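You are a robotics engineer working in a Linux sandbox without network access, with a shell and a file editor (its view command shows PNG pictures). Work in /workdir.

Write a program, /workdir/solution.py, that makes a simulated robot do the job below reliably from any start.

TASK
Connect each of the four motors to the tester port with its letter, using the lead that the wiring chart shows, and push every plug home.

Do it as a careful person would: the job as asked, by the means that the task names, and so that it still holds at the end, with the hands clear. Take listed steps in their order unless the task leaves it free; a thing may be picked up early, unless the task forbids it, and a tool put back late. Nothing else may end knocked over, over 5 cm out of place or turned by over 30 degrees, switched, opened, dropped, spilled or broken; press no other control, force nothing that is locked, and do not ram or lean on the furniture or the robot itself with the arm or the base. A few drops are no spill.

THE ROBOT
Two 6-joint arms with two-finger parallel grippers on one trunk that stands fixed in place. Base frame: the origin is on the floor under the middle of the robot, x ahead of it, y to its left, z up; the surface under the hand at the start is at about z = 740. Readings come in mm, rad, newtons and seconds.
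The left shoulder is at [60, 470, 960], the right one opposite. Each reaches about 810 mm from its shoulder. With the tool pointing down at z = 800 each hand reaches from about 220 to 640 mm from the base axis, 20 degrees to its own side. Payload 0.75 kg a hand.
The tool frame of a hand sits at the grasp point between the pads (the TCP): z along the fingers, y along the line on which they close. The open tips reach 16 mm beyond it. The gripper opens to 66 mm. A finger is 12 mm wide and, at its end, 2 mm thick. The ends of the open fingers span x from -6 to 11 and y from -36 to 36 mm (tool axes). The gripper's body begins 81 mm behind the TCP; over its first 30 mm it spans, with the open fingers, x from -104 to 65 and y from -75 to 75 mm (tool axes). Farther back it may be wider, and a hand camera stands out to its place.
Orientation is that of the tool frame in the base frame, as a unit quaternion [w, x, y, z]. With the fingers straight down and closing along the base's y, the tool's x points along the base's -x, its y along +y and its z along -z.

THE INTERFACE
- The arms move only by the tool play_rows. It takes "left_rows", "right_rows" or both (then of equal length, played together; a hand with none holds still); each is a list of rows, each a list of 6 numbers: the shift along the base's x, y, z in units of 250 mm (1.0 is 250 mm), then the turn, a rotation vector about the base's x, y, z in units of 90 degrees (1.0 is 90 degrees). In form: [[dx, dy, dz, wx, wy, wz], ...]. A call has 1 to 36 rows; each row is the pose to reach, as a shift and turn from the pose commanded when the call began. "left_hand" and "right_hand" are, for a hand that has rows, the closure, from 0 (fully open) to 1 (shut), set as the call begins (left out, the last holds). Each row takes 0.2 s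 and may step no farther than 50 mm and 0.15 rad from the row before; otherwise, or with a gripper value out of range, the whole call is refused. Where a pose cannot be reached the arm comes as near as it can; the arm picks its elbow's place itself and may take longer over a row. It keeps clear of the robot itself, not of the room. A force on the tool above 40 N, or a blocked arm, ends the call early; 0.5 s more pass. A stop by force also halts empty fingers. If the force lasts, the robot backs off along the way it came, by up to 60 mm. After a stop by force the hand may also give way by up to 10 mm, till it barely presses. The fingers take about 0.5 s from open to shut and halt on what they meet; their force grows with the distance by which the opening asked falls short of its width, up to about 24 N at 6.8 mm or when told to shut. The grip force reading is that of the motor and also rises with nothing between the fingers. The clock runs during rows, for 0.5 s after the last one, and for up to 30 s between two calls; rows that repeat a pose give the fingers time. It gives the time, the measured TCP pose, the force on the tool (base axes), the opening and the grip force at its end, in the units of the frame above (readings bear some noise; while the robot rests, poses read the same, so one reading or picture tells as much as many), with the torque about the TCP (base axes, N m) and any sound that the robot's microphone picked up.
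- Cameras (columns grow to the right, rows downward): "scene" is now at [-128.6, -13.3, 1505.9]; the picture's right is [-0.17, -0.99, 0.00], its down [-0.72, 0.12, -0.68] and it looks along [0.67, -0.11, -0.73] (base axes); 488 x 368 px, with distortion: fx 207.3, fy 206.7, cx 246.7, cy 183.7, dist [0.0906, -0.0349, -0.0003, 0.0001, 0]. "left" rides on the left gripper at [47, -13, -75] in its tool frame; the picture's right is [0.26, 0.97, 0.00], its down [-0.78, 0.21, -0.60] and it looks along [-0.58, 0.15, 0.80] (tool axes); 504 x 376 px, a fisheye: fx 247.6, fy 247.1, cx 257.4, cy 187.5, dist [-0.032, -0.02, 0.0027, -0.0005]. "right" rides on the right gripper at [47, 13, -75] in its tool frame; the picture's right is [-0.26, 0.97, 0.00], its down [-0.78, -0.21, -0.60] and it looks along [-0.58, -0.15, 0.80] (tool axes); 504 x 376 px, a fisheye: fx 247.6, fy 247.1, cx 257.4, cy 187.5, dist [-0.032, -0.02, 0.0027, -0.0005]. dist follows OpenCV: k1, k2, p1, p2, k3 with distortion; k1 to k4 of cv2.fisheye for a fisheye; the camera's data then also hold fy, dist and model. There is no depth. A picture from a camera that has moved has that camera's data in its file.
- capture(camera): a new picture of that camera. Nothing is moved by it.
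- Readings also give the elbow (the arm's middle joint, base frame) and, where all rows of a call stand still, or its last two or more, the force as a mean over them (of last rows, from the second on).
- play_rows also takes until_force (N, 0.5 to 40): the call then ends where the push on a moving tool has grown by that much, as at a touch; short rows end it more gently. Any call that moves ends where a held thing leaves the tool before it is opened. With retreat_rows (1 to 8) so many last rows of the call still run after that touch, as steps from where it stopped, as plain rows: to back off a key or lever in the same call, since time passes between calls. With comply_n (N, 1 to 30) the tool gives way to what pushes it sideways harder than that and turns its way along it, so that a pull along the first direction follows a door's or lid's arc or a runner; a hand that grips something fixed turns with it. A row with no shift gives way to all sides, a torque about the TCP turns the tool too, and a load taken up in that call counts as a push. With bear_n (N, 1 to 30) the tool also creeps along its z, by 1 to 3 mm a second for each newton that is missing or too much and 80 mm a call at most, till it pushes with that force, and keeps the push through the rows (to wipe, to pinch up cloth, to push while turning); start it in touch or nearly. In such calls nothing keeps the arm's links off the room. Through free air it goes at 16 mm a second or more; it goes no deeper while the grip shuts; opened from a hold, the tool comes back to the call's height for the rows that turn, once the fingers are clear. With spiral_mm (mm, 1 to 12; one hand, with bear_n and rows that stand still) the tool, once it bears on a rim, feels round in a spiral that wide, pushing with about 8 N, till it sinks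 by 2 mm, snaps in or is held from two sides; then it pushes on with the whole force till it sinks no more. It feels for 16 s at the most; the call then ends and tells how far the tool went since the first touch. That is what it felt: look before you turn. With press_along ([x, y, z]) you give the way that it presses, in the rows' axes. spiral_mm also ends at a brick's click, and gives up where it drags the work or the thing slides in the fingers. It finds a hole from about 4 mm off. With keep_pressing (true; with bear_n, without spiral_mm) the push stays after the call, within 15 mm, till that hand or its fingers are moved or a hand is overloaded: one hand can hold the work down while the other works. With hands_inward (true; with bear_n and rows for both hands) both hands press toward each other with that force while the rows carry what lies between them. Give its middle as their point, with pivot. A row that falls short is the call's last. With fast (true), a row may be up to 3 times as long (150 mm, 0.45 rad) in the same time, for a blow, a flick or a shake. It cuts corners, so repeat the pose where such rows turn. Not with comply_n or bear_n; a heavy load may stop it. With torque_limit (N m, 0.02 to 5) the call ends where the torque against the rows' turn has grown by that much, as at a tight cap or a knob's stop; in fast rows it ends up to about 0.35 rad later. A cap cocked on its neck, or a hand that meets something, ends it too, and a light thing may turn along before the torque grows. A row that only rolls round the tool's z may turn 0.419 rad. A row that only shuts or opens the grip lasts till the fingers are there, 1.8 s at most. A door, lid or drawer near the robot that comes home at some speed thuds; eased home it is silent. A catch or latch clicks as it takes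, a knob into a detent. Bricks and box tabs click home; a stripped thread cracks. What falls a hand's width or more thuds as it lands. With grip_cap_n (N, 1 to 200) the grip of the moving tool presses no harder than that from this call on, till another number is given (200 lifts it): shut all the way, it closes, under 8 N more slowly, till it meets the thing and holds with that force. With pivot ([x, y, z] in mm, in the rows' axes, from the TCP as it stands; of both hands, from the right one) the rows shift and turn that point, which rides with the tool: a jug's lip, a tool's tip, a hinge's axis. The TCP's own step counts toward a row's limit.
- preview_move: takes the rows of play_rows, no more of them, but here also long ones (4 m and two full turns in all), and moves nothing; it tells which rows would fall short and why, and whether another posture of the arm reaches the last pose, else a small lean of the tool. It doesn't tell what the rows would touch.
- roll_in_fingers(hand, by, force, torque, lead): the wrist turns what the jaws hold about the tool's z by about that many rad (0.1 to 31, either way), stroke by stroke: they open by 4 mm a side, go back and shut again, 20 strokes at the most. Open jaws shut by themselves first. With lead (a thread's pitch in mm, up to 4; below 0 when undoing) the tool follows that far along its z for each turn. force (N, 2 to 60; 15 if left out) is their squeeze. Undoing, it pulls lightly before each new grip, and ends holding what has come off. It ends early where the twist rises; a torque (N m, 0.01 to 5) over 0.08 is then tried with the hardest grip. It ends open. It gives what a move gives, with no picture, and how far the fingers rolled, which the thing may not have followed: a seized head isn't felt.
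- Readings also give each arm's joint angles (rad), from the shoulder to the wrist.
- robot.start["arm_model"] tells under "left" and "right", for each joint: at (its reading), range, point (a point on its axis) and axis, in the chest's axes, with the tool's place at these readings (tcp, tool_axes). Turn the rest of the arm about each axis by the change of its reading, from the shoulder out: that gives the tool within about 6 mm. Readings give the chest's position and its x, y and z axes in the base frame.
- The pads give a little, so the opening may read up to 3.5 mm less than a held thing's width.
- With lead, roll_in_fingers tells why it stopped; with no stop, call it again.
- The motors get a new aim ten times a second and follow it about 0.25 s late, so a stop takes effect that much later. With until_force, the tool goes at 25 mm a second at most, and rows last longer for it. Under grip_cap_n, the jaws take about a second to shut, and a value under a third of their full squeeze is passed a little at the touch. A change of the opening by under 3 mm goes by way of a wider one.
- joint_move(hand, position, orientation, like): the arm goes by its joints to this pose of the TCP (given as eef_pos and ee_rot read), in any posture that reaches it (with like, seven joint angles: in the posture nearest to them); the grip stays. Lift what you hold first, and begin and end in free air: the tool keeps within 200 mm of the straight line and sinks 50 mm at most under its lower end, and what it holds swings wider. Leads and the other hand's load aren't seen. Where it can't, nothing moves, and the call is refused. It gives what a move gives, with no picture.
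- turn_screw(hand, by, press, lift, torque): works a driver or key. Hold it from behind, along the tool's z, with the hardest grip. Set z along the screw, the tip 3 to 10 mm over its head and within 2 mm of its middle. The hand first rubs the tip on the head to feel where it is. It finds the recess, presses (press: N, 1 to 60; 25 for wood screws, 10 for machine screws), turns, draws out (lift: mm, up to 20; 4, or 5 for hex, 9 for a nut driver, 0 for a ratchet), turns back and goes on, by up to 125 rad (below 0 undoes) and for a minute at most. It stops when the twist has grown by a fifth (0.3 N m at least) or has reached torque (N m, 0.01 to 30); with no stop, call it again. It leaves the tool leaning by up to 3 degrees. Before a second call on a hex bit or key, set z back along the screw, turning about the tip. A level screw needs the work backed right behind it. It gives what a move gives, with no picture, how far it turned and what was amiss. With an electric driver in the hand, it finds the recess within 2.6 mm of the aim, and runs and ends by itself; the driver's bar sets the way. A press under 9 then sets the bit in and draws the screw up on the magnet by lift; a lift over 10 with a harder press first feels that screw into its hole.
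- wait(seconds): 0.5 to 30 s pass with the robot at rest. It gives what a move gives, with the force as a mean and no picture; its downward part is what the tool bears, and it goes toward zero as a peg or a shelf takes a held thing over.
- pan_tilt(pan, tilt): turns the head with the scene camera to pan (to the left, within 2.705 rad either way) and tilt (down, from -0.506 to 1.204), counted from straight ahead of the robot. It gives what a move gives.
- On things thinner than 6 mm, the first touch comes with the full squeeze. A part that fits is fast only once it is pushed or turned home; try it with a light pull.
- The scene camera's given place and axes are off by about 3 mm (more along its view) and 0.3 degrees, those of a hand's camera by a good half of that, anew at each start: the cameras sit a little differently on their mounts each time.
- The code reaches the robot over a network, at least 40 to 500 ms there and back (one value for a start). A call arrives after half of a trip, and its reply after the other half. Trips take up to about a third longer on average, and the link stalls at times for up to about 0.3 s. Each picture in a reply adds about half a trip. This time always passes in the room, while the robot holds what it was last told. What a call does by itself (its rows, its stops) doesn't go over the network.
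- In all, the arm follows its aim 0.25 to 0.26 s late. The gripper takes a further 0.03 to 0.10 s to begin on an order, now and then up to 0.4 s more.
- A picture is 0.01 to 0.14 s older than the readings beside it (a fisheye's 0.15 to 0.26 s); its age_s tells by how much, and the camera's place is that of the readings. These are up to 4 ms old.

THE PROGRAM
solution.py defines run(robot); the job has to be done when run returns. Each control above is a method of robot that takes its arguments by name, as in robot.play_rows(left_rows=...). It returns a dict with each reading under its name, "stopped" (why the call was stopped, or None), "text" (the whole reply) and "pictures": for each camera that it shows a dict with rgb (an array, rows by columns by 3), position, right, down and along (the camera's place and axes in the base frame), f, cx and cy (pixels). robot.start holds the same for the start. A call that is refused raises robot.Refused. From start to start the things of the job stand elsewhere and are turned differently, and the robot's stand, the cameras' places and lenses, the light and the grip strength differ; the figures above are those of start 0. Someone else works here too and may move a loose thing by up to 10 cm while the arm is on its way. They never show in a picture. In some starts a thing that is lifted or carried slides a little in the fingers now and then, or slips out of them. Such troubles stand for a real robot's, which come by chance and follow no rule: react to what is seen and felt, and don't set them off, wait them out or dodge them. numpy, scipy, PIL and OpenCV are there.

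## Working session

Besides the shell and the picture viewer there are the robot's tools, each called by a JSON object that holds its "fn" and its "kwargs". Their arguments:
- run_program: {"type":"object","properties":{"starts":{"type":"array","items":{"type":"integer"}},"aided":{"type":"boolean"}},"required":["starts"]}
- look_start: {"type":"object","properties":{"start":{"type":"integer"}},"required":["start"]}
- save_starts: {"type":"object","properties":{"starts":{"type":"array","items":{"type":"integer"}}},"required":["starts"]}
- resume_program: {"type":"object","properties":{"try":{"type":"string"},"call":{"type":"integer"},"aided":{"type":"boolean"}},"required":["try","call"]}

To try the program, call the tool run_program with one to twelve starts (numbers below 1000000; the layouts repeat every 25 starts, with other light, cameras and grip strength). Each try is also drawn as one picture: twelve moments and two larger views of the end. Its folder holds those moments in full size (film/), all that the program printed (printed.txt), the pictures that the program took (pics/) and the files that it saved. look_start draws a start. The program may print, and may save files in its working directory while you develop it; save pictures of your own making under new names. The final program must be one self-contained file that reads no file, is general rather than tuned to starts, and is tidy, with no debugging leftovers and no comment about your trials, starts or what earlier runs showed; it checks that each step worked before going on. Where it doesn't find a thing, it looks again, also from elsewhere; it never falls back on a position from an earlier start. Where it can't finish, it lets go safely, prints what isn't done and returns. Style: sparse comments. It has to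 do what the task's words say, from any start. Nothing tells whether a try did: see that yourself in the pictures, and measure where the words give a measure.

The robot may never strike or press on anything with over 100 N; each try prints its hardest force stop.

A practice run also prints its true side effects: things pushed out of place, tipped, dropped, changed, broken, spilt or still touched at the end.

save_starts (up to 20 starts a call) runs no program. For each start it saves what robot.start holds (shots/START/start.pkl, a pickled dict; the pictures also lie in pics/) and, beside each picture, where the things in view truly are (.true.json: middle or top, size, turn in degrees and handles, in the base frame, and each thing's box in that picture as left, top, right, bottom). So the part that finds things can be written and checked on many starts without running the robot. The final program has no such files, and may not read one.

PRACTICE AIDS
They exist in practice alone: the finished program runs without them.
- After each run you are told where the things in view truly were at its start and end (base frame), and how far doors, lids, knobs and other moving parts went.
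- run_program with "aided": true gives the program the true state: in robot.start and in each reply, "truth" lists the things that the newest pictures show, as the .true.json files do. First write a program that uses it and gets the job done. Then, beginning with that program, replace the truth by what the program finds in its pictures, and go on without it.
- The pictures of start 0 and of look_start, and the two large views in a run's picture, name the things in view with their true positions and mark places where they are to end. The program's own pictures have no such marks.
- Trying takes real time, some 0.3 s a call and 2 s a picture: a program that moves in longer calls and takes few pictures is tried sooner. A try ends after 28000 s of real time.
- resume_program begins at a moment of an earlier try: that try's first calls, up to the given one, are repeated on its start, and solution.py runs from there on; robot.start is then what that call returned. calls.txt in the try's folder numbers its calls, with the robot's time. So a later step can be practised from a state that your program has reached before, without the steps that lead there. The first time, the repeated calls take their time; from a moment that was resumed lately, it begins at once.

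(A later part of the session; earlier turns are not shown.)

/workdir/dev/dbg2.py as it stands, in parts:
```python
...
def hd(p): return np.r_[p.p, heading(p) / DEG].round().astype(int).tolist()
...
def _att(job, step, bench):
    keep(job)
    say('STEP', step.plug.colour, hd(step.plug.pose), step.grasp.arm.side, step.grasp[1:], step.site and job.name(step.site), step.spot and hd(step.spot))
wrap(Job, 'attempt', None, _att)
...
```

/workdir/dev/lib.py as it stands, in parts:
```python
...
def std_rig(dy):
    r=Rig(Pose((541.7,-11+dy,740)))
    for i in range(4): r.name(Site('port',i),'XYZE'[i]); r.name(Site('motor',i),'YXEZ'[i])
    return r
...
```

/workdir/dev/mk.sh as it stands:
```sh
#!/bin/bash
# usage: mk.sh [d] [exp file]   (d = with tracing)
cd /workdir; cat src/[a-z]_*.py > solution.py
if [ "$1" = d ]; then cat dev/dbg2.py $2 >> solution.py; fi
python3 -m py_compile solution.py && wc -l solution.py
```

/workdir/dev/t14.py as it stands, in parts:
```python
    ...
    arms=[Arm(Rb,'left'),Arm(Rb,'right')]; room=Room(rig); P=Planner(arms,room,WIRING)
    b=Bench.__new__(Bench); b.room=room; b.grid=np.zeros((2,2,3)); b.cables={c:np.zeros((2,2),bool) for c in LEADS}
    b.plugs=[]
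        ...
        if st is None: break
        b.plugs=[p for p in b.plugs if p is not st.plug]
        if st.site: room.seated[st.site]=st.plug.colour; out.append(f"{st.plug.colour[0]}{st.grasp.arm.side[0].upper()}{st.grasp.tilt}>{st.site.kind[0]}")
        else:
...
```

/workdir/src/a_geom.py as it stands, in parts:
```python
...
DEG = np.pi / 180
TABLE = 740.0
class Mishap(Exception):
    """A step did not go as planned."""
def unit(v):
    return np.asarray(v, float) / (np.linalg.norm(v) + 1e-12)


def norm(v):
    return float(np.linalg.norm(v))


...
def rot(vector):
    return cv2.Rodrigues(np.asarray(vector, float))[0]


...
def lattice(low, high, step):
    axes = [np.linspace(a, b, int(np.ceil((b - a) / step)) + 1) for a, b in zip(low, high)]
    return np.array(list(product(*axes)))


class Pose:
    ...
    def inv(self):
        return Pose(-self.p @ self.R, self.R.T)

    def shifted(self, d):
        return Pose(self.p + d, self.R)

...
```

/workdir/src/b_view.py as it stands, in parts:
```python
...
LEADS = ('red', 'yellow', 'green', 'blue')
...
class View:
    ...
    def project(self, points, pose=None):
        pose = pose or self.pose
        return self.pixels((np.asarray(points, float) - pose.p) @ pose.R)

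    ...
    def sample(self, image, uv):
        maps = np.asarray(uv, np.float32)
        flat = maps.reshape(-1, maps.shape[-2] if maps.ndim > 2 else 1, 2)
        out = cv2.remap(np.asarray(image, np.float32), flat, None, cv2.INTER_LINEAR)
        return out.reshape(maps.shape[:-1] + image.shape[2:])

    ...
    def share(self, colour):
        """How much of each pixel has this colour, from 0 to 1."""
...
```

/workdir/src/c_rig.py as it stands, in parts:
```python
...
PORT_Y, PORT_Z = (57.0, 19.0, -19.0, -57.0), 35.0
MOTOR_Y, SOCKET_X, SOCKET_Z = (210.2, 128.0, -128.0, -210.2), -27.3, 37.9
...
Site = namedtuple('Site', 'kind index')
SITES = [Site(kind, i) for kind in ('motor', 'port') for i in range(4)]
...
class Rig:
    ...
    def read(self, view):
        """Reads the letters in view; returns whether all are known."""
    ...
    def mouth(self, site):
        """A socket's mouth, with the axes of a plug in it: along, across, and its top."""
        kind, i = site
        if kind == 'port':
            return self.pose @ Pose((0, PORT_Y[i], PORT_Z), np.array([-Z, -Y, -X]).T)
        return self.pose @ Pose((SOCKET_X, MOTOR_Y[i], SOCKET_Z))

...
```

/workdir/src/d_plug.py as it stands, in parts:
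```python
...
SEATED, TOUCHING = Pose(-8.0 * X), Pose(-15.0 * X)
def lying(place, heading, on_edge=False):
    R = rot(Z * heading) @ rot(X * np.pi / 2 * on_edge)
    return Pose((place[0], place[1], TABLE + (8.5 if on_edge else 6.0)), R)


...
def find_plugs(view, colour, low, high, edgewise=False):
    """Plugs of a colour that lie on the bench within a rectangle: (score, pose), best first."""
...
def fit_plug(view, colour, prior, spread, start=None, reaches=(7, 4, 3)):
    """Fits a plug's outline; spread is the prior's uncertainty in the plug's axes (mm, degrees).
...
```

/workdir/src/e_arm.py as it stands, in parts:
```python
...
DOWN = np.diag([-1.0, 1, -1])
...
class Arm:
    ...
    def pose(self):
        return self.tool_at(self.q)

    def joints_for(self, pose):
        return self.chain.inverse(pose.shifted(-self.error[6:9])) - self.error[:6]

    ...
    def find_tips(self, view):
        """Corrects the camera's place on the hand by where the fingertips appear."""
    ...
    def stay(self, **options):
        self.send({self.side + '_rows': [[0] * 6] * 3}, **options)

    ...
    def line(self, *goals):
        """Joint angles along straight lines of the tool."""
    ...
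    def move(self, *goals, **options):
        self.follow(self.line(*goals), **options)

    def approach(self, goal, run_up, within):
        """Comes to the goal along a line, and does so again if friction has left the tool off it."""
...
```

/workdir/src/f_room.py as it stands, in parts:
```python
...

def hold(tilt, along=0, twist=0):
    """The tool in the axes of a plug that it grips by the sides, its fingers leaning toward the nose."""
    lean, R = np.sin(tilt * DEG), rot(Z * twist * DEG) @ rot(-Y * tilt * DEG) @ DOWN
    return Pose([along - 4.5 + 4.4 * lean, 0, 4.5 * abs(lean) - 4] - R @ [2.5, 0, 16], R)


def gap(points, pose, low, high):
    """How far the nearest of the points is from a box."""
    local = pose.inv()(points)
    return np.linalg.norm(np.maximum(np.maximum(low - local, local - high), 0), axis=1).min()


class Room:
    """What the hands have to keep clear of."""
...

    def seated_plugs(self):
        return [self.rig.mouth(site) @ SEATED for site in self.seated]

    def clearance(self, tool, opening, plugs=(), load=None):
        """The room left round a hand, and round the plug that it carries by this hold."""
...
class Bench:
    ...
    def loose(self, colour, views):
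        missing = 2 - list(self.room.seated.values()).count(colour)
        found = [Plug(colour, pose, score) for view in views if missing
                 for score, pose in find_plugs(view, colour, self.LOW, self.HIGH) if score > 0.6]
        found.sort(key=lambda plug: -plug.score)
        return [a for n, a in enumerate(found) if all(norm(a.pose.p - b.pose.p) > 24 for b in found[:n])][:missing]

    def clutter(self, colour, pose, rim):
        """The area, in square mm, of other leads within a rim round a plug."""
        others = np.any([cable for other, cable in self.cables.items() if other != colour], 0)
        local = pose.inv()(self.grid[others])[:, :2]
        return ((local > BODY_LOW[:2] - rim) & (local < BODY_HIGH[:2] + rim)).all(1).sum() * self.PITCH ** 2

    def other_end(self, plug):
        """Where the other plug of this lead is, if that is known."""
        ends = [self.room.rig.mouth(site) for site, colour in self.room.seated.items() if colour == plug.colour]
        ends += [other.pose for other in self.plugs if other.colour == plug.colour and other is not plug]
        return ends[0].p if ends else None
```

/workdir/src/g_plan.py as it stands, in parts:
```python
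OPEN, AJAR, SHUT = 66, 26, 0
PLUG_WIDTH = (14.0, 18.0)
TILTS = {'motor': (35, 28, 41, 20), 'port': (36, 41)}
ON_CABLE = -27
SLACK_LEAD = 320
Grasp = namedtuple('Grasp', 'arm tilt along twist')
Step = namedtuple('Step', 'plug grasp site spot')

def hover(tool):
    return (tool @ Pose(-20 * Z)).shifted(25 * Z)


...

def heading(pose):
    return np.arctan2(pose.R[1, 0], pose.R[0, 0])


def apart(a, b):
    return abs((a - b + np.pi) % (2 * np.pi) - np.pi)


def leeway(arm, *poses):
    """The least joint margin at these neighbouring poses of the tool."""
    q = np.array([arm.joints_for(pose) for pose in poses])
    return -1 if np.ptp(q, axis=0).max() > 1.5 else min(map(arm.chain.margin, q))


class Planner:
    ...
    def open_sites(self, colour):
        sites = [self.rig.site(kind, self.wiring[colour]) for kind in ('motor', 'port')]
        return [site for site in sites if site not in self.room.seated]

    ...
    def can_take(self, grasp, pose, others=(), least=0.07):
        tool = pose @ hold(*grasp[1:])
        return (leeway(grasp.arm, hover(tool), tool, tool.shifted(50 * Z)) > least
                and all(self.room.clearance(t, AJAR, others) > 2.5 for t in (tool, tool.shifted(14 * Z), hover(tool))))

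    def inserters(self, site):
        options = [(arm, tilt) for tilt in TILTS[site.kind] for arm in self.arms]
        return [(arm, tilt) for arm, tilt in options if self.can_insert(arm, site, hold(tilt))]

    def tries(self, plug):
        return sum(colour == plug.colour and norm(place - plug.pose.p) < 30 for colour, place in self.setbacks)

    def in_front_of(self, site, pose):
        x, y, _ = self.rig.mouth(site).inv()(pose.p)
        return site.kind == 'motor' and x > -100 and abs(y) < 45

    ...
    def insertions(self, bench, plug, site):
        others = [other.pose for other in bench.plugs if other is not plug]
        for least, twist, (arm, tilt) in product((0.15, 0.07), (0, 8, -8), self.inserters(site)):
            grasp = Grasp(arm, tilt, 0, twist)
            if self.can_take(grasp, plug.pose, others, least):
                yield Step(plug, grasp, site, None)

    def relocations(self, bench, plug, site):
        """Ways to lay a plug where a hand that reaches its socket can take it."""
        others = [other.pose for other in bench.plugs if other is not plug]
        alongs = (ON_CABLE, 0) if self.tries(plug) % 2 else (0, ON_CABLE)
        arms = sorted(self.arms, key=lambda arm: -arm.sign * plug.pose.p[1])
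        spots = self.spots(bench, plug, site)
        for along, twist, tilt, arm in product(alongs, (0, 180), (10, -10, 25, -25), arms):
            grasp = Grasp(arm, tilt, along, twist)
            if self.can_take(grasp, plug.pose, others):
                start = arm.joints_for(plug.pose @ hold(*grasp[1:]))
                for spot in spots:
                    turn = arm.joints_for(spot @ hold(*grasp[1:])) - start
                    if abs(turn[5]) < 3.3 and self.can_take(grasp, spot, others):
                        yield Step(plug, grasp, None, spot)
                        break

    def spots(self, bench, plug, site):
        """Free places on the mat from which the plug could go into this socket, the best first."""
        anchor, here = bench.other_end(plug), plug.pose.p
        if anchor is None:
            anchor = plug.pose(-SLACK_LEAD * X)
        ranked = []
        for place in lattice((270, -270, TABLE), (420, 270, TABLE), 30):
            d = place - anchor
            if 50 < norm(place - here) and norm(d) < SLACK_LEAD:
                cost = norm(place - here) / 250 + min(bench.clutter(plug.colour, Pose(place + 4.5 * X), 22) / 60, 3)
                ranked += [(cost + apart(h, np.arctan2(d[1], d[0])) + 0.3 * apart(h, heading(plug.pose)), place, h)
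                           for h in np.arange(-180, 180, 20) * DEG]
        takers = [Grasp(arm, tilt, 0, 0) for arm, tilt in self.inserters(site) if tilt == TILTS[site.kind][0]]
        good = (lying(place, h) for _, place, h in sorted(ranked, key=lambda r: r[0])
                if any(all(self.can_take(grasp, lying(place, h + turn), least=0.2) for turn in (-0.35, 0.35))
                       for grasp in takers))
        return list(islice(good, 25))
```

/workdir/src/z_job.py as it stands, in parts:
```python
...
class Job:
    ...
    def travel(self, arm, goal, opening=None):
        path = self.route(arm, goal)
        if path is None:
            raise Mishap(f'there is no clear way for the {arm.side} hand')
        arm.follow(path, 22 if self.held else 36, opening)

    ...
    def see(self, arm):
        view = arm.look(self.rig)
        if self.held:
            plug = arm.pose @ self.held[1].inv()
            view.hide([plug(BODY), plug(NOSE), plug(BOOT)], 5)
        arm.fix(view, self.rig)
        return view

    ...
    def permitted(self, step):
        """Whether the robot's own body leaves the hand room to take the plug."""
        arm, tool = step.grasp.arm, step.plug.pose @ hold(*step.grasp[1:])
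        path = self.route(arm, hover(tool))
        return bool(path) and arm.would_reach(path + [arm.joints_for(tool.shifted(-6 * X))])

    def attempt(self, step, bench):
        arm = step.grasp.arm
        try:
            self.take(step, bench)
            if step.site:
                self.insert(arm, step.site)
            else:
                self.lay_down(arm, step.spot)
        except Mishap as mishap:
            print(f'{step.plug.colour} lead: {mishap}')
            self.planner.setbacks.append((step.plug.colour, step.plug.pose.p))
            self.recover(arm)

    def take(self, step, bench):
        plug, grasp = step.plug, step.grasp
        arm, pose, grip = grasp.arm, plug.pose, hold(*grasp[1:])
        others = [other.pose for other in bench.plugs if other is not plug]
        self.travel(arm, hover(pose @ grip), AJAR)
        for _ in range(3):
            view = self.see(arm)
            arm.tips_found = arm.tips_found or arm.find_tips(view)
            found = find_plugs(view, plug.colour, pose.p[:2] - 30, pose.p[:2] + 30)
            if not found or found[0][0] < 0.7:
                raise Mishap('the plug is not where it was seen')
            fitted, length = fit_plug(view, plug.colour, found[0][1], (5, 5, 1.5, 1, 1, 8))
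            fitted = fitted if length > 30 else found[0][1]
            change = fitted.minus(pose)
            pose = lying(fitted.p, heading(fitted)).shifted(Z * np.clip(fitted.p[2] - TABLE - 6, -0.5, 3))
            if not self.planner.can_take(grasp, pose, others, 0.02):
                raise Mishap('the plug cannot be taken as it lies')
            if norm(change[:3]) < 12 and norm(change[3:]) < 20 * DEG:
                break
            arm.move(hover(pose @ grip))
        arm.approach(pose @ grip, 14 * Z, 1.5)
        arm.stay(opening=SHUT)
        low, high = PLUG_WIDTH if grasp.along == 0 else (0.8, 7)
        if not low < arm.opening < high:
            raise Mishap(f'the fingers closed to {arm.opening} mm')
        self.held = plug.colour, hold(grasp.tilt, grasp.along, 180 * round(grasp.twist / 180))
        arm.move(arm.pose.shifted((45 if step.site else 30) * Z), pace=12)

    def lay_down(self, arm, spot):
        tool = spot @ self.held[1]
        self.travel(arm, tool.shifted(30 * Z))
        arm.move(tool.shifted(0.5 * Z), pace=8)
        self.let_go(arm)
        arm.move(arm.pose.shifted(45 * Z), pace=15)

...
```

```bash
cd /workdir && python3 - <<'EOF'
p='/workdir/src/g_plan.py'; s=open(p).read()
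a=s.index('    def relocations(')
s=s[:a]+'''    def relocations(self, bench, plug, site):
        """Ways to lay a plug where a hand that reaches its socket can take it."""
        others = [other.pose for other in bench.plugs if other is not plug]
        takers = [Grasp(arm, tilt, 0, 0) for arm, tilt in self.inserters(site) if tilt == TILTS[site.kind][0]]
        spots = [(cost, spot) for cost, spot in self.spots(bench, plug) if any(
            all(leeway(grasp.arm, spot @ Pose(0 * X, rot(Z * turn)) @ hover(hold(grasp.tilt))) > 0.2
                for turn in (-0.35, 0.35)) for grasp in takers)]
        options = []
        for along, twist, tilt, arm in product((0, ON_CABLE), (0, 180), (10, -10, 25, -25, 38, -38), self.arms):
            grasp, grip = Grasp(arm, tilt, along, twist), hold(tilt, along, twist)
            if self.can_take(grasp, plug.pose, others):
                roll = arm.joints_for(plug.pose @ grip)[5]
                fitting = ((cost, spot) for cost, spot in spots if abs(arm.joints_for(spot @ grip)[5] - roll) < 3.3
                           and self.can_take(grasp, spot, others, 0.1))
                for cost, spot in islice(fitting, 1):
                    cost += abs(tilt) / 100 + twist / 900 + 3 * (bool(along) != self.tries(plug) % 2)
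                    cost += 4 * max(0.2 - leeway(arm, plug.pose @ grip), 0)
                    options.append((cost, Step(plug, grasp, None, spot)))
        return [step for _, step in sorted(options, key=lambda option: option[0])]

    def spots(self, bench, plug):
        """Places on the mat that the lead lets the plug go to, with their costs, the best first."""
        anchor, here = bench.other_end(plug), plug.pose.p
        if anchor is None:
            anchor = plug.pose(-SLACK_LEAD * X)
        ranked = []
        for place in lattice((270, -270, TABLE), (420, 270, TABLE), 30):
            d = place - anchor
            if 50 < norm(place - here) and norm(d) < SLACK_LEAD:
                cost = norm(place - here) / 250 + min(bench.clutter(plug.colour, Pose(place + 4.5 * X), 22) / 60, 3)
                ranked += [(cost + apart(h, np.arctan2(d[1], d[0])) + 0.3 * apart(h, heading(plug.pose)), lying(place, h))
                           for h in np.arange(-180, 180, 20) * DEG]
        return sorted(ranked, key=lambda spot: spot[0])


'''
s=s.replace("TILTS = {'motor': (35, 28, 41, 20)","TILTS = {'motor': (35, 28, 41, 20, 14)")
open(p,'w').write(s)
EOF
cat >> dev/t14.py <<'EOF'
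    for p in b.plugs: print('    left',p.colour,p.pose.p,heading(p.pose)/DEG,[(x,[(a.side,t) for a,t in P.inserters(x)]) for x in P.open_sites(p.colour)])
EOF
python3 dev/t14.py; python3 - <<'EOF'
exec(open('/workdir/dev/lib.py').read())
rig=std_rig(0); room=Room(rig)
for site in (Site('motor',1),Site('port',1)):
    print([(t,round(room.clearance(rig.mouth(site)@SEATED@hold(t),18),1)) for t in range(0,60,4)])
print([(t,round(room.clearance(lying((300,0),0)@hold(t),26),1)) for t in range(-50,60,4)])
EOF
```

```text
0 0.0 7 7.4 yR35>m bR35>m yR36>p bR36>p gR(10, 0, 0)>[330, -90]-100 gL35>m rL35>m rL41>p
    left green [499.56 140.23 746.  ] 76.0 [(Site(kind='port', index=1), [('left', 36), ('right', 36), ('left', 41), ('right', 41)])]
1 100.0 7 2.0 yR(-25, 0, 0)>[300, -60]-40 yR35>m gL(-25, 0, 0)>[420, 210]80 gL35>m bR35>m bL(25, 0, 0)>[420, 180]59 yL36>p bL36>p rL35>m rL36>p
    left green [484.1 -60.8 746. ] -90.04727563351965 [(Site(kind='port', index=1), [('left', 36), ('left', 41)])]
2 50 7 1.6 gL35>m bR35>m rL35>m rL36>p yR35>m yR36>p bL36>p
    left green [ 456.98 -109.75  746.  ] -94.36750931914126 [(Site(kind='port', index=1), [('left', 36), ('left', 41)])]
3 0.0 7 10.7 gL(38, 0, 180)>[390, 150]59 gL35>m rR(-25, 0, 0)>[420, 0]-100 bR35>m gR(10, 0, 0)>[360, -60]-100 yR35>m yL(-10, 0, 0)>[330, 90]100 yR36>p bR36>p rL35>m gL36>p
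    left red [447.84 147.29 746.  ] 94.0 [(Site(kind='port', index=0), [('left', 36), ('left', 41)])]
4 0.0 8 0.8 gL35>m bR20>m gR(-10, 0, 0)>[360, -60]-100 yR35>m yR36>p rL35>m bR36>p rL41>p gL36>p
5 0 8 0.8 gL14>m rL35>m bR35>m gR(-10, 0, 0)>[360, -60]-100 yR35>m yR41>p rL41>p gL36>p bR36>p
6 0.0 5 15.8 yR(-10, 0, 0)>[360, -150]-80 yR35>m gR(38, 0, 180)>[390, -30]-100 bR35>m gL35>m bR41>p rR(10, 0, 0)>[420, -60]-80 rL36>p
    left red [469.96  83.3  746.  ] 91.0 [(Site(kind='motor', index=1), [('left', 35), ('left', 28), ('left', 41), ('left', 20), ('left', 14)])]
    left yellow [458.24 138.29 746.  ] 84.0 [(Site(kind='port', index=3), [('right', 36), ('right', 41)])]
    left green [496.08 167.3  746.  ] 88.0 [(Site(kind='port', index=1), [('left', 36), ('right', 36), ('left', 41), ('right', 41)])]
7 -50.0 7 2.3 rL35>m bR35>m gL(-10, 0, 0)>[390, 60]20 gL28>m rR36>p yR35>m yR36>p bR36>p
    left green [ 506.89 -210.1   746.  ] -86.41856748570503 [(Site(kind='port', index=1), [('right', 36), ('right', 41)])]
8 50.0 6 9.1 rL35>m gL(-25, 0, 0)>[360, 150]80 gL35>m rL36>p bR35>m bL36>p yL(10, 0, 0)>[360, 60]100 yR35>m
    left yellow [ 506.71 -205.19  746.  ] -72.0 [(Site(kind='port', index=3), [('right', 36), ('right', 41)])]
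    left green [ 491.85 -110.72  746.  ] -88.81396268977224 [(Site(kind='port', index=1), [('left', 36), ('left', 41)])]
9 -100.0 2 27.7 gL14>m yR(-10, 0, 0)>[420, -270]-100 bR35>m yR(10, 0, 0)>[420, -210]-80 yR(10, 0, 0)>[420, -270]-100 yR(10, 0, 0)>[420, -210]-80 yR(10, 0, 0)>[420, -270]-100 yR(10, 0, 0)>[420, -210]-80 yR(10, 0, 0)>[420, -270]-100 yR(10, 0, 0)>[420, -210]-80 yR(10, 0, 0)>[420, -270]-100 yR(10, 0, 0)>[420, -210]-80 yR(10, 0, 0)>[420, -270]-100 yR(10, 0, 0)>[420, -210]-80 yR(10, 0, 0)>[420, -270]-100 yR(10, 0, 0)>[420, -210]-80 yR(10, 0, 0)>[420, -270]-100 yR(10, 0, 0)>[420, -210]-80 yR(10, 0, 0)>[420, -270]-100 yR(10, 0, 0)>[420, -210]-80
    left blue [293.22 -16.16 746.  ] 122.07748283855783 [(Site(kind='port', index=2), [('right', 36), ('right', 41)])]
    left red [320.44 207.23 746.  ] 104.0 [(Site(kind='motor', index=1), [('left', 35), ('right', 35), ('left', 28), ('left', 41), ('right', 41), ('left', 20)]), (Site(kind='port', index=0), [('right', 36), ('right', 41)])]
    left red [ 485.32 -140.88  746.  ] -55.0 [(Site(kind='motor', index=1), [('left', 35), ('right', 35), ('left', 28), ('left', 41), ('right', 41), ('left', 20)]), (Site(kind='port', index=0), [('right', 36), ('right', 41)])]
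    left yellow [487.08  25.3  746.  ] 88.0 [(Site(kind='motor', index=2), [('right', 35), ('right', 28), ('right', 41), ('right', 20), ('right', 14)]), (Site(kind='port', index=3), [('right', 36), ('right', 41)])]
    left green [ 512.42 -259.71  746.  ] -85.53574381194514 [(Site(kind='port', index=1), [('right', 36), ('right', 41)])]
    left yellow [ 420. -210.  746.] -80.0 [(Site(kind='motor', index=2), [('right', 35), ('right', 28), ('right', 41), ('right', 20), ('right', 14)]), (Site(kind='port', index=3), [('right', 36), ('right', 41)])]
10 0.0 7 6.2 rL28>m gL(10, 0, 180)>[420, 150]59 gL35>m bR35>m rR(10, 0, 0)>[330, -90]-100 rL36>p yR(10, 0, 180)>[420, -210]-80 yR35>m yR36>p bR36>p
    left green [ 490.04 -146.3   746.  ] -89.0 [(Site(kind='port', index=1), [('left', 36), ('right', 36), ('left', 41), ('right', 41)])]
11 100.0 7 3.1 gL35>m yL(25, -27, 0)>[360, 150]80 rL35>m yR(-10, 0, 0)>[390, -90]-80 bR35>m rL36>p yR20>m yL36>p bL36>p
    left green [487.25 -60.79 746.  ] -89.54593490280554 [(Site(kind='port', index=1), [('left', 36), ('left', 41)])]
12 -50 8 0.1 gL20>m yR35>m rL35>m bR20>m yR36>p bR36>p rR36>p gR36>p
13 -100.0 8 0.6 gL28>m bR35>m gR(25, 0, 0)>[390, -180]-80 yR35>m yR36>p rL20>m rR36>p gR36>p bR36>p
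14 -50.0 8 2.7 rR(38, -27, 0)>[390, 0]0 gL(10, 0, 180)>[360, 120]59 gL35>m rL(10, -27, 0)>[330, 0]0 rL35>m rR(-25, 0, 0)>[390, -210]-80 bR35>m rR36>p gR(-10, 0, 0)>[360, -120]-59 yR35>m yR36>p gR36>p bR36>p
15 0 7 5.0 gL35>m rL(10, -27, 0)>[420, 60]20 rR(-10, 0, 0)>[420, -60]-80 bR35>m gR(10, 0, 0)>[360, -60]-100 yR35>m rL35>m rL36>p gL36>p bR36>p
    left yellow [500.4  120.27 746.  ] 80.0 [(Site(kind='port', index=3), [('right', 36), ('right', 41)])]
16 50.0 7 3.3 gL(-25, 0, 0)>[420, 210]80 gL35>m bR35>m yL(38, 0, 0)>[360, 120]80 rL35>m rL36>p yR35>m yR36>p bL36>p
    left green [474.92 -95.3  746.  ] -91.99999999999999 [(Site(kind='port', index=1), [('left', 36), ('left', 41)])]
17 0.0 8 1.6 gL28>m rL35>m bR35>m gR(10, 0, 0)>[360, -60]-100 yR(-10, 0, 0)>[420, -210]-80 yR35>m yR41>p bR36>p rL36>p gL36>p
18 50.0 7 6.5 yR35>m gR(-10, 0, 0)>[420, 0]-100 gL35>m rR(10, 0, 0)>[390, -90]-80 bR35>m yL(10, 0, 180)>[270, 90]119 yR36>p bL36>p rL35>m rL36>p
    left green [483.08 191.3  746.  ] 88.0 [(Site(kind='port', index=1), [('left', 36), ('left', 41)])]
19 0.0 7 0.7 yR20>m gL35>m rL35>m bR35>m yR41>p bR36>p rL36>p
    left green [ 491.54 -160.73  746.  ] -88.86423086215027 [(Site(kind='port', index=1), [('left', 36), ('right', 36), ('left', 41), ('right', 41)])]
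[(0, np.float64(-4.0)), (4, np.float64(-0.1)), (8, np.float64(7.4)), (12, np.float64(7.2)), (16, np.float64(7.0)), (20, np.float64(6.8)), (24, np.float64(6.6)), (28, np.float64(6.5)), (32, np.float64(6.4)), (36, np.float64(6.3)), (40, np.float64(6.2)), (44, np.float64(6.2)), (48, np.float64(6.2)), (52, np.float64(6.3)), (56, np.float64(6.3))]
[(0, np.float64(-63.0)), (4, np.float64(-54.4)), (8, np.float64(-45.3)), (12, np.float64(-35.8)), (16, np.float64(-25.9)), (20, np.float64(-15.7)), (24, np.float64(-5.1)), (28, np.float64(5.6)), (32, np.float64(6.4)), (36, np.float64(6.3)), (40, np.float64(6.2)), (44, np.float64(6.2)), (48, np.float64(6.2)), (52, np.float64(6.3)), (56, np.float64(6.3))]
[(-50, np.float64(-0.4)), (-46, np.float64(10.8)), (-42, np.float64(21.9)), (-38, np.float64(32.9)), (-34, np.float64(43.8)), (-30, np.float64(54.4)), (-26, np.float64(64.7)), (-22, np.float64(74.1)), (-18, np.float64(82.5)), (-14, np.float64(86.1)), (-10, np.float64(87.1)), (-6, np.float64(85.4)), (-2, np.float64(83.2)), (2, np.float64(79.8)), (6, np.float64(75.0)), (10, np.float64(69.8)), (14, np.float64(64.3)), (18, np.float64(58.4)), (22, np.float64(52.3)), (26, np.float64(45.9)), (30, np.float64(39.2)), (34, np.float64(32.4)), (38, np.float64(25.4)), (42, np.float64(18.3)), (46, np.float64(11.0)), (50, np.float64(3.7)), (54, np.float64(-3.6)), (58, np.float64(-10.9))]
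```

```bash
cd /workdir && python3 - <<'EOF'
p='/workdir/src/f_room.py'; s=open(p).read()
a=s.index('def hold('); b=s.index('def gap(')
s=s[:a]+'''def hold(tilt, twist=0, lean=0):
    """The tool in the axes of a lying plug that it grips by the sides, its fingers tilted toward the nose."""
    R = rot(Z * twist * DEG) @ rot(X * lean * DEG) @ rot(-Y * tilt * DEG) @ DOWN
    height = 4.5 * abs(R[2, 0]) + 11 * abs(R[2, 1]) - 4
    return Pose([4.4 * R[0, 2] - 4.5, 0, height] - R @ [2.5, 0, 16], R)


'''+s[b:]
open(p,'w').write(s)
p='/workdir/src/g_plan.py'; s=open(p).read()
s=s.replace("Grasp = namedtuple('Grasp', 'arm tilt along twist')","Grasp = namedtuple('Grasp', 'arm tilt twist lean')")
s=s.replace("ON_CABLE = -27\n","")
s=s.replace("grasp = Grasp(arm, tilt, 0, twist)","grasp = Grasp(arm, tilt, twist, 0)")
s=s.replace('''        for along, twist, tilt, arm in product((0, ON_CABLE), (0, 180), (10, -10, 25, -25, 38, -38), self.arms):
            grasp, grip = Grasp(arm, tilt, along, twist), hold(tilt, along, twist)
''','''        for lean, twist, tilt, arm in product((0, 12, -12, 22, -22), (0, 180), (0, 15, -15, 30, -30), self.arms):
            grasp, grip = Grasp(arm, tilt, twist, lean), hold(tilt, twist, lean)
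            if options and abs(lean) > abs(options[0][1].grasp.lean):
                break
''')
s=s.replace("cost += abs(tilt) / 100 + twist / 900 + 3 * (bool(along) != self.tries(plug) % 2)","cost += abs(tilt) / 100 + twist / 900")
s=s.replace("if 50 < norm(place - here) and norm(d) < SLACK_LEAD:","if 50 < norm(place - here) and norm(d) < SLACK_LEAD and not any(self.in_front_of(s, Pose(place)) for s in SITES):")
open(p,'w').write(s)
EOF
python3 dev/t14.py | cut -c1-420
```

```text
0 0.0 7 7.6 yR35>m bR35>m yR36>p bR36>p gR(0, 0, 0)>[330, -90]-100 gL35>m rL35>m rL41>p
    left green [499.56 140.23 746.  ] 76.0 [(Site(kind='port', index=1), [('left', 36), ('right', 36), ('left', 41), ('right', 41)])]
1 100.0 8 1.8 yR(-30, 0, 0)>[300, -60]-40 yR35>m gL(-30, 0, 0)>[390, 210]80 gL35>m bR35>m bL(30, 0, 0)>[360, 150]80 rL35>m yL36>p bL36>p rL36>p gR(-15, 0, 12)>[420, 30]-100 gL36>p
2 50 8 0.6 gL35>m bR35>m rL35>m gR(0, 0, 12)>[420, 0]-100 yR35>m yR36>p rL36>p gL36>p bL36>p
3 0.0 8 2.8 gL(0, 0, -12)>[390, 150]59 gL35>m rL(0, 0, -12)>[420, 60]20 rL35>m rR(-15, 0, 0)>[330, -90]-100 bR35>m gR(0, 0, 0)>[360, -60]-100 yR35>m rL36>p gL36>p yL(0, 180, 0)>[330, 30]119 yR36>p bR36>p
4 0.0 8 0.7 gL35>m bR20>m gR(0, 0, 0)>[360, -60]-100 yR35>m yR36>p rL35>m bR36>p rL41>p gL36>p
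5 0 8 0.7 gL14>m rL35>m bR35>m gR(0, 0, 0)>[360, -60]-100 yR35>m yR41>p rL41>p gL36>p bR36>p
6 0.0 8 3.2 gL(0, 0, -12)>[420, 60]20 gL35>m gR(0, 0, 12)>[420, 0]-100 yR(-15, 0, 0)>[360, -150]-80 yR35>m bR35>m rL(0, 0, -12)>[390, 0]0 yL(0, 0, -12)>[420, 60]80 rL35>m yR36>p bR41>p rR(-15, 0, 0)>[330, -90]-100 rL36>p gL36>p
7 -50.0 7 2.4 rL35>m bR35>m gL(15, 180, 0)>[390, 60]20 gL28>m rR36>p yR35>m yR36>p bR36>p
    left green [ 506.89 -210.1   746.  ] -86.41856748570503 [(Site(kind='port', index=1), [('right', 36), ('right', 41)])]
8 50.0 7 9.4 rL35>m gL(-30, 0, 0)>[360, 150]80 gL35>m gR(0, 0, 12)>[420, 0]-100 rL36>p gL36>p yL(0, 0, 0)>[360, 60]100 yR35>m bR35>m bL36>p
    left yellow [ 506.71 -205.19  746.  ] -72.0 [(Site(kind='port', index=3), [('right', 36), ('right', 41)])]
9 -100.0 7 3.7 gL14>m yL(15, 180, 12)>[420, -60]100 rR35>m yR(-15, 0, 0)>[390, -270]-100 bR35>m yR35>m yR36>p bR36>p rL(0, 0, 0)>[300, 120]100 rR36>p
    left green [ 512.42 -259.71  746.  ] -85.53574381194514 [(Site(kind='port', index=1), [('right', 36), ('right', 41)])]
10 0.0 8 2.4 rL28>m gL(-30, 0, 0)>[390, 150]59 gL35>m bR35>m gR(0, 0, 12)>[420, 0]-100 yR(0, 0, 12)>[390, -180]-80 yR35>m yR36>p bR36>p rR(0, 0, 0)>[330, -90]-100 rL36>p gL36>p
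11 100.0 8 1.0 gL35>m gR(0, 0, 12)>[390, 30]-100 yR28>m bR35>m yL(0, 0, -12)>[390, 240]80 rL14>m yL36>p rL36>p gL36>p bL36>p
12 -50 8 0.1 gL20>m yR35>m rL35>m bR20>m yR36>p bR36>p rR36>p gR36>p
13 -100.0 8 0.5 gL28>m bR35>m gR(30, 0, 0)>[390, -180]-80 yR35>m yR36>p rL20>m rR36>p gR36>p bR36>p
14 -50.0 8 2.1 rL(0, 0, -12)>[420, 0]0 rL35>m gL(-30, 0, 0)>[360, 120]59 gL35>m rR(-30, 0, 0)>[390, -210]-80 bR35>m rR36>p gR(-15, 0, 0)>[360, -120]-59 yR35>m yR36>p gR36>p bR36>p
15 0 7 5.0 gL35>m rL(0, 0, -12)>[420, 60]20 rR(-15, 0, 0)>[420, -60]-80 bR35>m gR(0, 0, 0)>[360, -60]-100 yR35>m rL35>m rL36>p gL36>p bR36>p
    left yellow [500.4  120.27 746.  ] 80.0 [(Site(kind='port', index=3), [('right', 36), ('right', 41)])]
16 50.0 8 1.5 gL(-30, 0, 0)>[390, 210]80 gL35>m bR35>m gR(0, 0, 12)>[420, 0]-100 yR35>m yL(-30, 180, 0)>[420, 120]59 rL35>m yR41>p bL36>p rL36>p gL36>p
17 0.0 8 1.9 bR35>m gL(0, 0, -12)>[420, 60]20 gL35>m rL35>m gR(0, 0, 0)>[360, -60]-100 yR(-15, 0, 0)>[390, -210]-80 yR35>m yR41>p bR36>p rL36>p gL36>p
18 50.0 8 2.0 yR35>m gL(0, 0, -12)>[390, 90]40 gL35>m rL35>m rR(-15, 0, 0)>[360, -60]-100 bR35>m rL36>p gR(-15, 0, 12)>[420, 0]-100 gL36>p yL(0, 180, 0)>[270, 90]119 yR36>p bL36>p
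19 0.0 8 0.7 yR20>m gL35>m rL35>m bR35>m yR41>p bR36>p rL36>p gR(-15, 0, 22)>[420, -60]-80 gL36>p
```

```bash
cd /workdir && python3 - <<'EOF'
p='/workdir/src/f_room.py'; s=open(p).read()
a=s.index('    def other_end(')
s=s[:a]+'''    def other_end(self, colour, plug):
        """Where the lead's other plug is, if that is known."""
        ends = [self.room.rig.mouth(site) for site, seated in self.room.seated.items() if seated == colour]
        ends += [other.pose for other in self.plugs if other.colour == colour and other is not plug]
        return ends[0].p if ends else None

    def stretches(self, colour):
        """Places where a lead's cable lies straight and by itself."""
        points, found = self.grid[self.cables[colour]], []
        for point in points[::3]:
            pose = stretch(points[np.linalg.norm(points - point, axis=1) < 18])
            if pose and all(norm(pose.p - other.p) > 12 for other in found) and not self.clutter(colour, pose, 2):
                found.append(pose)
        return found


'''
s=s.replace('''def gap(''','''def stretch(points):
    """Where to pinch a piece of cable that these points outline, or None if they form no thin line."""
    if len(points) < 7:
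        return None
    spread, axes = np.linalg.eigh(np.cov(points[:, :2].T))
    if spread[0] > 6 or spread[1] < 45:
        return None
    return lying(points.mean(0), np.arctan2(axes[1, 1], axes[0, 1])) @ Pose((4.5, 0, -2.5))


def gap(''')
s=s.replace('''        missing = 2 - list(self.room.seated.values()).count(colour)
''','''        missing = self.room.unplugged(colour)
''')
s=s.replace('''    def seated_plugs(self):''','''    def unplugged(self, colour):
        return 2 - list(self.seated.values()).count(colour)

    def seated_plugs(self):''')
open(p,'w').write(s)

p='/workdir/src/g_plan.py'; s=open(p).read()
s=s.replace("Step = namedtuple('Step', 'plug grasp site spot')","Step = namedtuple('Step', 'colour place grasp site spot by_cable', defaults=(None, None, False))")
a=s.index('    def tries(')
s=s[:a]+'''    def tries(self, colour, pose):
        return sum(failed == colour and norm(place - pose.p) < 25 for failed, place in self.setbacks)

    def before_motor(self, site, pose):
        x, y, _ = self.rig.mouth(site).inv()(pose.p)
        return site.kind == 'motor' and x > -100 and abs(y) < 45

    def cost(self, bench, plug, site):
        """Motors come first, then the ports that other leads will arch over."""
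        motor = self.rig.site('motor', self.wiring[plug.colour])
        ends = [other for other in bench.plugs if other.colour == plug.colour]
        nearer = min(ends, key=lambda end: norm(end.pose.p - self.rig.mouth(motor).p))
        cost = 2 * sum(self.before_motor(site, other.pose) for other in bench.plugs if other is not plug)
        if motor not in self.room.seated:
            return cost + (4 if plug is not nearer else 0 if site == motor else 5) + 0.1 * (site == motor)
        span = sorted([PORT_Y[site.index], MOTOR_Y[motor.index]])
        return cost + 1.5 + 2 * sum(span[0] < PORT_Y[s.index] < span[1] for s in SITES[4:] if s not in self.room.seated)

    def steps(self, bench):
        """The steps that could be taken next, the most promising first."""
        options = []
        for plug in bench.plugs:
            colour, tries = plug.colour, self.tries(plug.colour, plug.pose)
            doubt = (min(bench.clutter(colour, plug.pose, 6) / 60, 1.5) + 10 * max(0.85 - plug.score, 0)
                     + 1.2 * tries - plug.pose.p[0] / 500)
            costs = {site: self.cost(bench, plug, site) for site in self.open_sites(colour)}
            for site, cost in costs.items():
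                options.append((doubt + cost + 0.6 * tries, self.insertions, plug, site))
                options.append((doubt + cost + 0.4, self.relocations, plug, site))
            site = min(costs, key=costs.get)
            if self.rig.pose.inv()(plug.pose.p)[0] > -85 or any(self.before_motor(s, plug.pose) for s in SITES):
                if costs[site] < 1:
                    options.append((doubt - 1.2, self.insertions, plug, site))
                options.append((doubt - 1, self.relocations, plug, site))
                options.append((doubt - 0.6 - 0.3 * tries, self.tows, plug, colour))
            options.append((doubt + costs[site] + 1.6 - 0.7 * tries, self.tows, plug, colour))
        for colour in LEADS:
            if sum(plug.colour == colour for plug in bench.plugs) < self.room.unplugged(colour):
                options.append((9, self.tows, None, colour))
        for _, kind, *details in sorted(options, key=lambda option: option[0]):
            yield from islice(kind(bench, *details), 6)

    def insertions(self, bench, plug, site):
        for least, twist, (arm, tilt) in product((0.15, 0.07), (0, 8, -8), self.inserters(site)):
            grasp = Grasp(arm, tilt, twist, 0)
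            if self.can_take(grasp, plug.pose, bench.plugs_but(plug.pose), least):
                yield Step(plug.colour, plug.pose, grasp, site)

    def moves(self, place, spots, obstacles, leans):
        """Grasps that can shift something from its place to one of the spots: cost, grasp and spot."""
        options = []
        for lean, twist, tilt, arm in product(leans, (0, 180), (0, 15, -15, 30, -30), self.arms):
            grasp, grip = Grasp(arm, tilt, twist, lean), hold(tilt, twist, lean)
            if options and abs(lean) > abs(options[0][1].lean):
                break
            if self.can_take(grasp, place, obstacles):
                roll = arm.joints_for(place @ grip)[5]
                fitting = ((cost, spot) for cost, spot in spots if abs(arm.joints_for(spot @ grip)[5] - roll) < 3.3
                           and self.can_take(grasp, spot, obstacles, 0.1))
                for cost, spot in islice(fitting, 1):
                    cost += abs(tilt) / 100 + twist / 900 + 4 * max(0.2 - leeway(arm, place @ grip), 0)
                    options.append((cost, grasp, spot))
        return sorted(options, key=lambda option: option[0])

    def free_places(self):
        return [place for place in lattice((270, -270, TABLE), (420, 270, TABLE), 30)
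                if not any(self.before_motor(site, Pose(place)) for site in SITES)]

    def relocations(self, bench, plug, site):
        """Ways to lay a plug where a hand that reaches its socket can take it."""
        takers = [(arm, hover(hold(tilt))) for arm, tilt in self.inserters(site) if tilt == TILTS[site.kind][0]]
        anchor, spots = bench.other_end(plug.colour, plug), []
        anchor = plug.pose(-SLACK_LEAD * X) if anchor is None else anchor
        for place in self.free_places():
            if 50 < norm(place - plug.pose.p) and norm(place - anchor) < SLACK_LEAD:
                cost = norm(place - plug.pose.p) / 250 + min(bench.clutter(plug.colour, Pose(place + 4.5 * X), 22) / 60, 3)
                spots += [(cost + apart(h, bearing(place - anchor)) + 0.3 * apart(h, heading(plug.pose)), lying(place, h))
                          for h in np.arange(-180, 180, 20) * DEG
                          if any(all(leeway(arm, lying(place, h + turn) @ grip) > 0.2 for turn in (-0.35, 0.35))
                                 for arm, grip in takers)]
        spots.sort(key=lambda spot: spot[0])
        for _, grasp, spot in self.moves(plug.pose, spots, bench.plugs_but(plug.pose), (0, 12, -12, 22, -22)):
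            yield Step(plug.colour, plug.pose, grasp, spot=spot)

    def tows(self, bench, plug, colour):
        """Ways to draw a plug that cannot be taken, or is not seen, into the open by its cable."""
        anchor, stretches = bench.other_end(colour, plug), bench.stretches(colour)
        if not stretches or (plug is None and anchor is None):
            return
        end = plug.pose.p if plug else max((s.p for s in stretches), key=lambda p: norm(p - anchor))
        tied = self.room.unplugged(colour) == 1
        for place in sorted(stretches, key=lambda s: abs(norm(s.p - end) - 45) + 60 * self.tries(colour, s))[:12]:
            tail, spots = norm(place.p - end) + (0 if plug else 40), []
            for goal in self.free_places():
                trailing = goal + unit(end - goal) * tail
                if norm(end - goal) > tail + 50 and not (tied and norm(goal - anchor) > SLACK_LEAD - tail):
                    turn = (bearing(end - goal) - heading(place) + np.pi / 2) % np.pi - np.pi / 2
                    spots.append((max(trailing[0] - 420, 0) / 20 + abs(trailing[1]) / 400 + norm(goal - place.p) / 200,
                                  lying(goal, heading(place) + turn)))
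            spots.sort(key=lambda spot: spot[0])
            for _, grasp, spot in self.moves(place, spots, bench.plugs_but(None), (0,))[:2]:
                yield Step(colour, place, grasp, spot=spot, by_cable=True)


'''
s=s.replace('''def heading(pose):
    return np.arctan2(pose.R[1, 0], pose.R[0, 0])
''','''def bearing(direction):
    return np.arctan2(direction[1], direction[0])


def heading(pose):
    return bearing(pose.R[:, 0])
''')
s=s.replace("return cost + (4 if plug is not nearer else 0 if site == motor else 5) + 0.1 * (site == motor)","return cost + 4 * (plug is not nearer or site != motor) + 2 * ((plug is nearer) != (site == motor))")
open(p,'w').write(s)

p='/workdir/src/f_room.py'; s=open(p).read()
s=s.replace('''    def clutter(''','''    def plugs_but(self, pose):
        return [plug.pose for plug in self.plugs if plug.pose is not pose]

    def clutter(''')
open(p,'w').write(s)

p='/workdir/src/z_job.py'; s=open(p).read()
s=s.replace("step.plug.pose @ hold(*step.grasp[1:])","step.place @ hold(*step.grasp[1:])")
s=s.replace("""            print(f'{step.plug.colour} lead: {mishap}')
            self.planner.setbacks.append((step.plug.colour, step.plug.pose.p))""","""            print(f'{step.colour} lead: {mishap}')
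            self.planner.setbacks.append((step.colour, step.place.p))""")
a=s.index('    def take('); b=s.index('    def lay_down(')
s=s[:a]+'''    def take(self, step, bench):
        grasp, place = step.grasp, step.place
        arm, grip = grasp.arm, hold(*grasp[1:])
        self.travel(arm, hover(place @ grip), AJAR)
        for _ in range(3):
            view = self.see(arm)
            arm.tips_found = arm.tips_found or arm.find_tips(view)
            expected, place = place, (locate_cable if step.by_cable else locate_plug)(view, step.colour, place)
            if place is None:
                raise Mishap('it is no longer where it was seen')
            if not self.planner.can_take(grasp, place, bench.plugs_but(step.place), 0.02):
                raise Mishap('it cannot be taken as it lies')
            if norm(place.p - expected.p) < 12 and apart(heading(place), heading(expected)) < 20 * DEG:
                break
            arm.move(hover(place @ grip))
        arm.approach(place @ grip, 14 * Z, 1.5)
        arm.stay(opening=SHUT)
        low, high = CABLE_WIDTH if step.by_cable else PLUG_WIDTH
        if not low < arm.opening < high + abs(grasp.lean) / 8:
            raise Mishap(f'the fingers closed to {arm.opening} mm')
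        self.held = step.colour, hold(grasp.tilt) if step.site else grip
        arm.move(arm.pose.shifted((45 if step.site else 25) * Z), pace=12)

'''+s[b:]
open(p,'w').write(s)

p='/workdir/src/f_room.py'; s=open(p).read()
s=s.replace('''def gap(''','''def locate_cable(view, colour, expected):
    grid = expected(lattice((-20, -14, -1), (11, 14, -1), 1))
    found = stretch(grid[view.sample(view.share(colour), view.project(grid)) > 0.5])
    if found and found.R[:, 0] @ expected.R[:, 0] < 0:
        return found @ Pose(-9 * X, rot(np.pi * Z))
    return found


def locate_plug(view, colour, expected):
    found = find_plugs(view, colour, expected.p[:2] - 30, expected.p[:2] + 30)
    if not found or found[0][0] < 0.7:
        return None
    pose, length = fit_plug(view, colour, found[0][1], (5, 5, 1.5, 1, 1, 8))
    pose = pose if length > 30 else found[0][1]
    return lying(pose.p, heading(pose)).shifted(Z * np.clip(pose.p[2] - TABLE - 6, -0.5, 3))


def gap(''')
open(p,'w').write(s)
p='/workdir/src/g_plan.py'; s=open(p).read()
s=s.replace("PLUG_WIDTH = (14.0, 18.0)","PLUG_WIDTH, CABLE_WIDTH = (14.0, 18.0), (0.5, 6.5)")
open(p,'w').write(s)
p='/workdir/dev/dbg2.py'; s=open(p).read()
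s=s.replace("step.plug.colour, hd(step.plug.pose)","step.colour, 'CABLE' * step.by_cable, hd(step.place)")
open(p,'w').write(s)
p='/workdir/dev/t14.py'; s=open(p).read()
s=s.replace("st.plug.colour","st.colour").replace("p is not st.plug","p.pose is not st.place").replace("b.grid=np.zeros((2,2,3))","b.grid=np.zeros((2,2,3))")
open(p,'w').write(s)
EOF
python3 dev/t14.py | cut -c1-420; dev/mk.sh d
```

```text
0 0.0 7 6.1 yR35>m bR35>m yR36>p bR36>p rL35>m rL41>p gR36>p
    left green [499.56 140.23 746.  ] 76.0 [(Site(kind='motor', index=0), [('left', 35), ('left', 28), ('left', 41), ('left', 20), ('left', 14)])]
1 100.0 8 2.0 gR(0, 0, 12)>[390, 0]-100 yR(-30, 0, 0)>[300, -60]-40 gL(-30, 0, 0)>[390, 270]100 bL(30, 0, 0)>[360, 150]80 gL14>m bR35>m rL35>m yR35>m yL36>p bL36>p rL36>p gL36>p
2 50 8 0.5 gL35>m gR(0, 0, 12)>[420, 0]-100 yR35>m bR35>m rL35>m yR36>p rL36>p gL36>p bL36>p
3 0.0 8 2.8 gL(0, 0, -12)>[390, 150]59 rR(-15, 0, 0)>[420, 0]-100 rL(0, 0, -12)>[390, 270]100 gR(0, 0, 0)>[420, -60]-80 rL35>m yR35>m gL35>m bR35>m rL36>p gL36>p yL(0, 180, 0)>[330, 30]119 yR36>p bR36>p
4 0.0 8 1.3 gR(0, 0, 0)>[390, -90]-80 yL(0, 0, 0)>[360, 0]100 gL35>m yR35>m rL35>m bR20>m yR36>p bR36>p rL41>p gL36>p
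5 0 8 0.6 gL14>m gR(0, 0, 0)>[360, -60]-100 yR35>m rL35>m bR35>m yR41>p rL41>p gL36>p bR36>p
6 0.0 8 3.7 gL(0, 0, -12)>[420, 60]20 gR(0, 0, 12)>[390, -240]-80 rR(0, 0, 0)>[420, -60]-80 rL(0, 0, -12)>[390, 180]80 yL(0, 0, -12)>[390, 30]100 yR(-15, 0, 0)>[390, -270]-100 gL35>m rL35>m yR35>m bR35>m rL36>p gR36>p yR36>p bR41>p
7 -50.0 7 5.0 gL(-15, 0, 0)>[360, 60]20 rL35>m gL35>m bR35>m rR36>p yR35>m yR36>p bR36>p
    left green [ 506.89 -210.1   746.  ] -86.41856748570503 [(Site(kind='port', index=1), [('right', 36), ('right', 41)])]
8 50.0 7 10.6 gR(0, 0, 12)>[390, -30]-100 gL(-30, 0, 0)>[390, 270]100 gL35>m rL35>m rL36>p gL36>p bR35>m bL36>p yL(0, 0, 0)>[360, 60]100 yR36>p
    left yellow [ 506.71 -205.19  746.  ] -72.0 [(Site(kind='motor', index=2), [('right', 35), ('right', 28), ('right', 41), ('right', 20), ('right', 14)])]
9 -100.0 7 5.8 gL14>m yL(15, 180, 12)>[420, -60]100 rR35>m yR(-15, 0, 0)>[390, -270]-100 bR35>m yR35>m yR36>p bR36>p rL(0, 0, 0)>[300, 120]100 rR36>p
    left green [ 512.42 -259.71  746.  ] -85.53574381194514 [(Site(kind='port', index=1), [('right', 36), ('right', 41)])]
10 0.0 8 2.2 yR(0, 0, 12)>[390, -210]-80 gL(-30, 0, 0)>[390, 150]59 gR(0, 0, 12)>[420, -60]-80 yR35>m gL35>m rL28>m bR35>m yR36>p bR36>p rR(0, 0, 0)>[330, -90]-100 rL36>p gL36>p
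11 100.0 8 1.1 gR(0, 0, 12)>[390, 0]-100 yR28>m yL(0, 0, -12)>[390, 240]80 gL35>m bR35>m rL14>m yL36>p rL36>p gL36>p bL36>p
12 -50 8 0.1 gL20>m yR35>m rL35>m bR20>m yR36>p bR36>p rR36>p gR36>p
13 -100.0 8 1.0 gR(30, 0, 0)>[390, -210]-80 yR(15, 0, 0)>[360, -60]100 yR35>m gL28>m bR35>m rL20>m yR36>p rR36>p gR36>p bR36>p
14 -50.0 8 1.9 gL(-30, 0, 0)>[360, 120]59 rL(0, 0, -12)>[420, 0]0 rR(-30, 0, 0)>[390, -270]-100 gR(-15, 0, 0)>[360, -180]-80 rL35>m yR35>m gL35>m bR35>m rR36>p yR36>p gR36>p bR36>p
15 0 7 7.0 rL(0, 0, -12)>[420, 60]20 rR(-15, 0, 0)>[420, -60]-80 gR(0, 0, 0)>[360, -60]-100 gL35>m yR35>m bR35>m rL35>m rL36>p gL36>p bR36>p
    left yellow [500.4  120.27 746.  ] 80.0 [(Site(kind='port', index=3), [('right', 36), ('right', 41)])]
16 50.0 8 1.3 gL(-30, 0, 0)>[390, 210]80 gR(0, 0, 12)>[390, -90]-80 yL(-30, 180, 0)>[360, 120]80 gL35>m yR35>m rL35>m bR35>m yR36>p bL36>p rL36>p gL36>p
17 0.0 8 1.5 gL(0, 0, -12)>[420, 60]20 yR(-15, 0, 0)>[390, -210]-80 gL35>m gR(0, 0, 0)>[360, -60]-100 yR35>m rL35>m bR35>m yR41>p bR36>p rL36>p gL36>p
18 50.0 8 1.8 gL(0, 0, -12)>[390, 90]40 gR(-15, 0, 0)>[360, -60]-100 rR(0, 0, 0)>[390, -90]-80 yR35>m gL35>m rL35>m bR35>m rL36>p gL36>p yL(0, 180, 0)>[270, 90]119 yR36>p bL36>p
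19 0.0 8 1.4 gL35>m gR(0, 0, 12)>[420, 0]-100 yL(0, 0, 0)>[360, -30]100 rL35>m yR35>m bR35>m rL36>p gL36>p yR(0, 0, 0)>[420, -270]-100 yR36>p bR36>p
1468 solution.py
```

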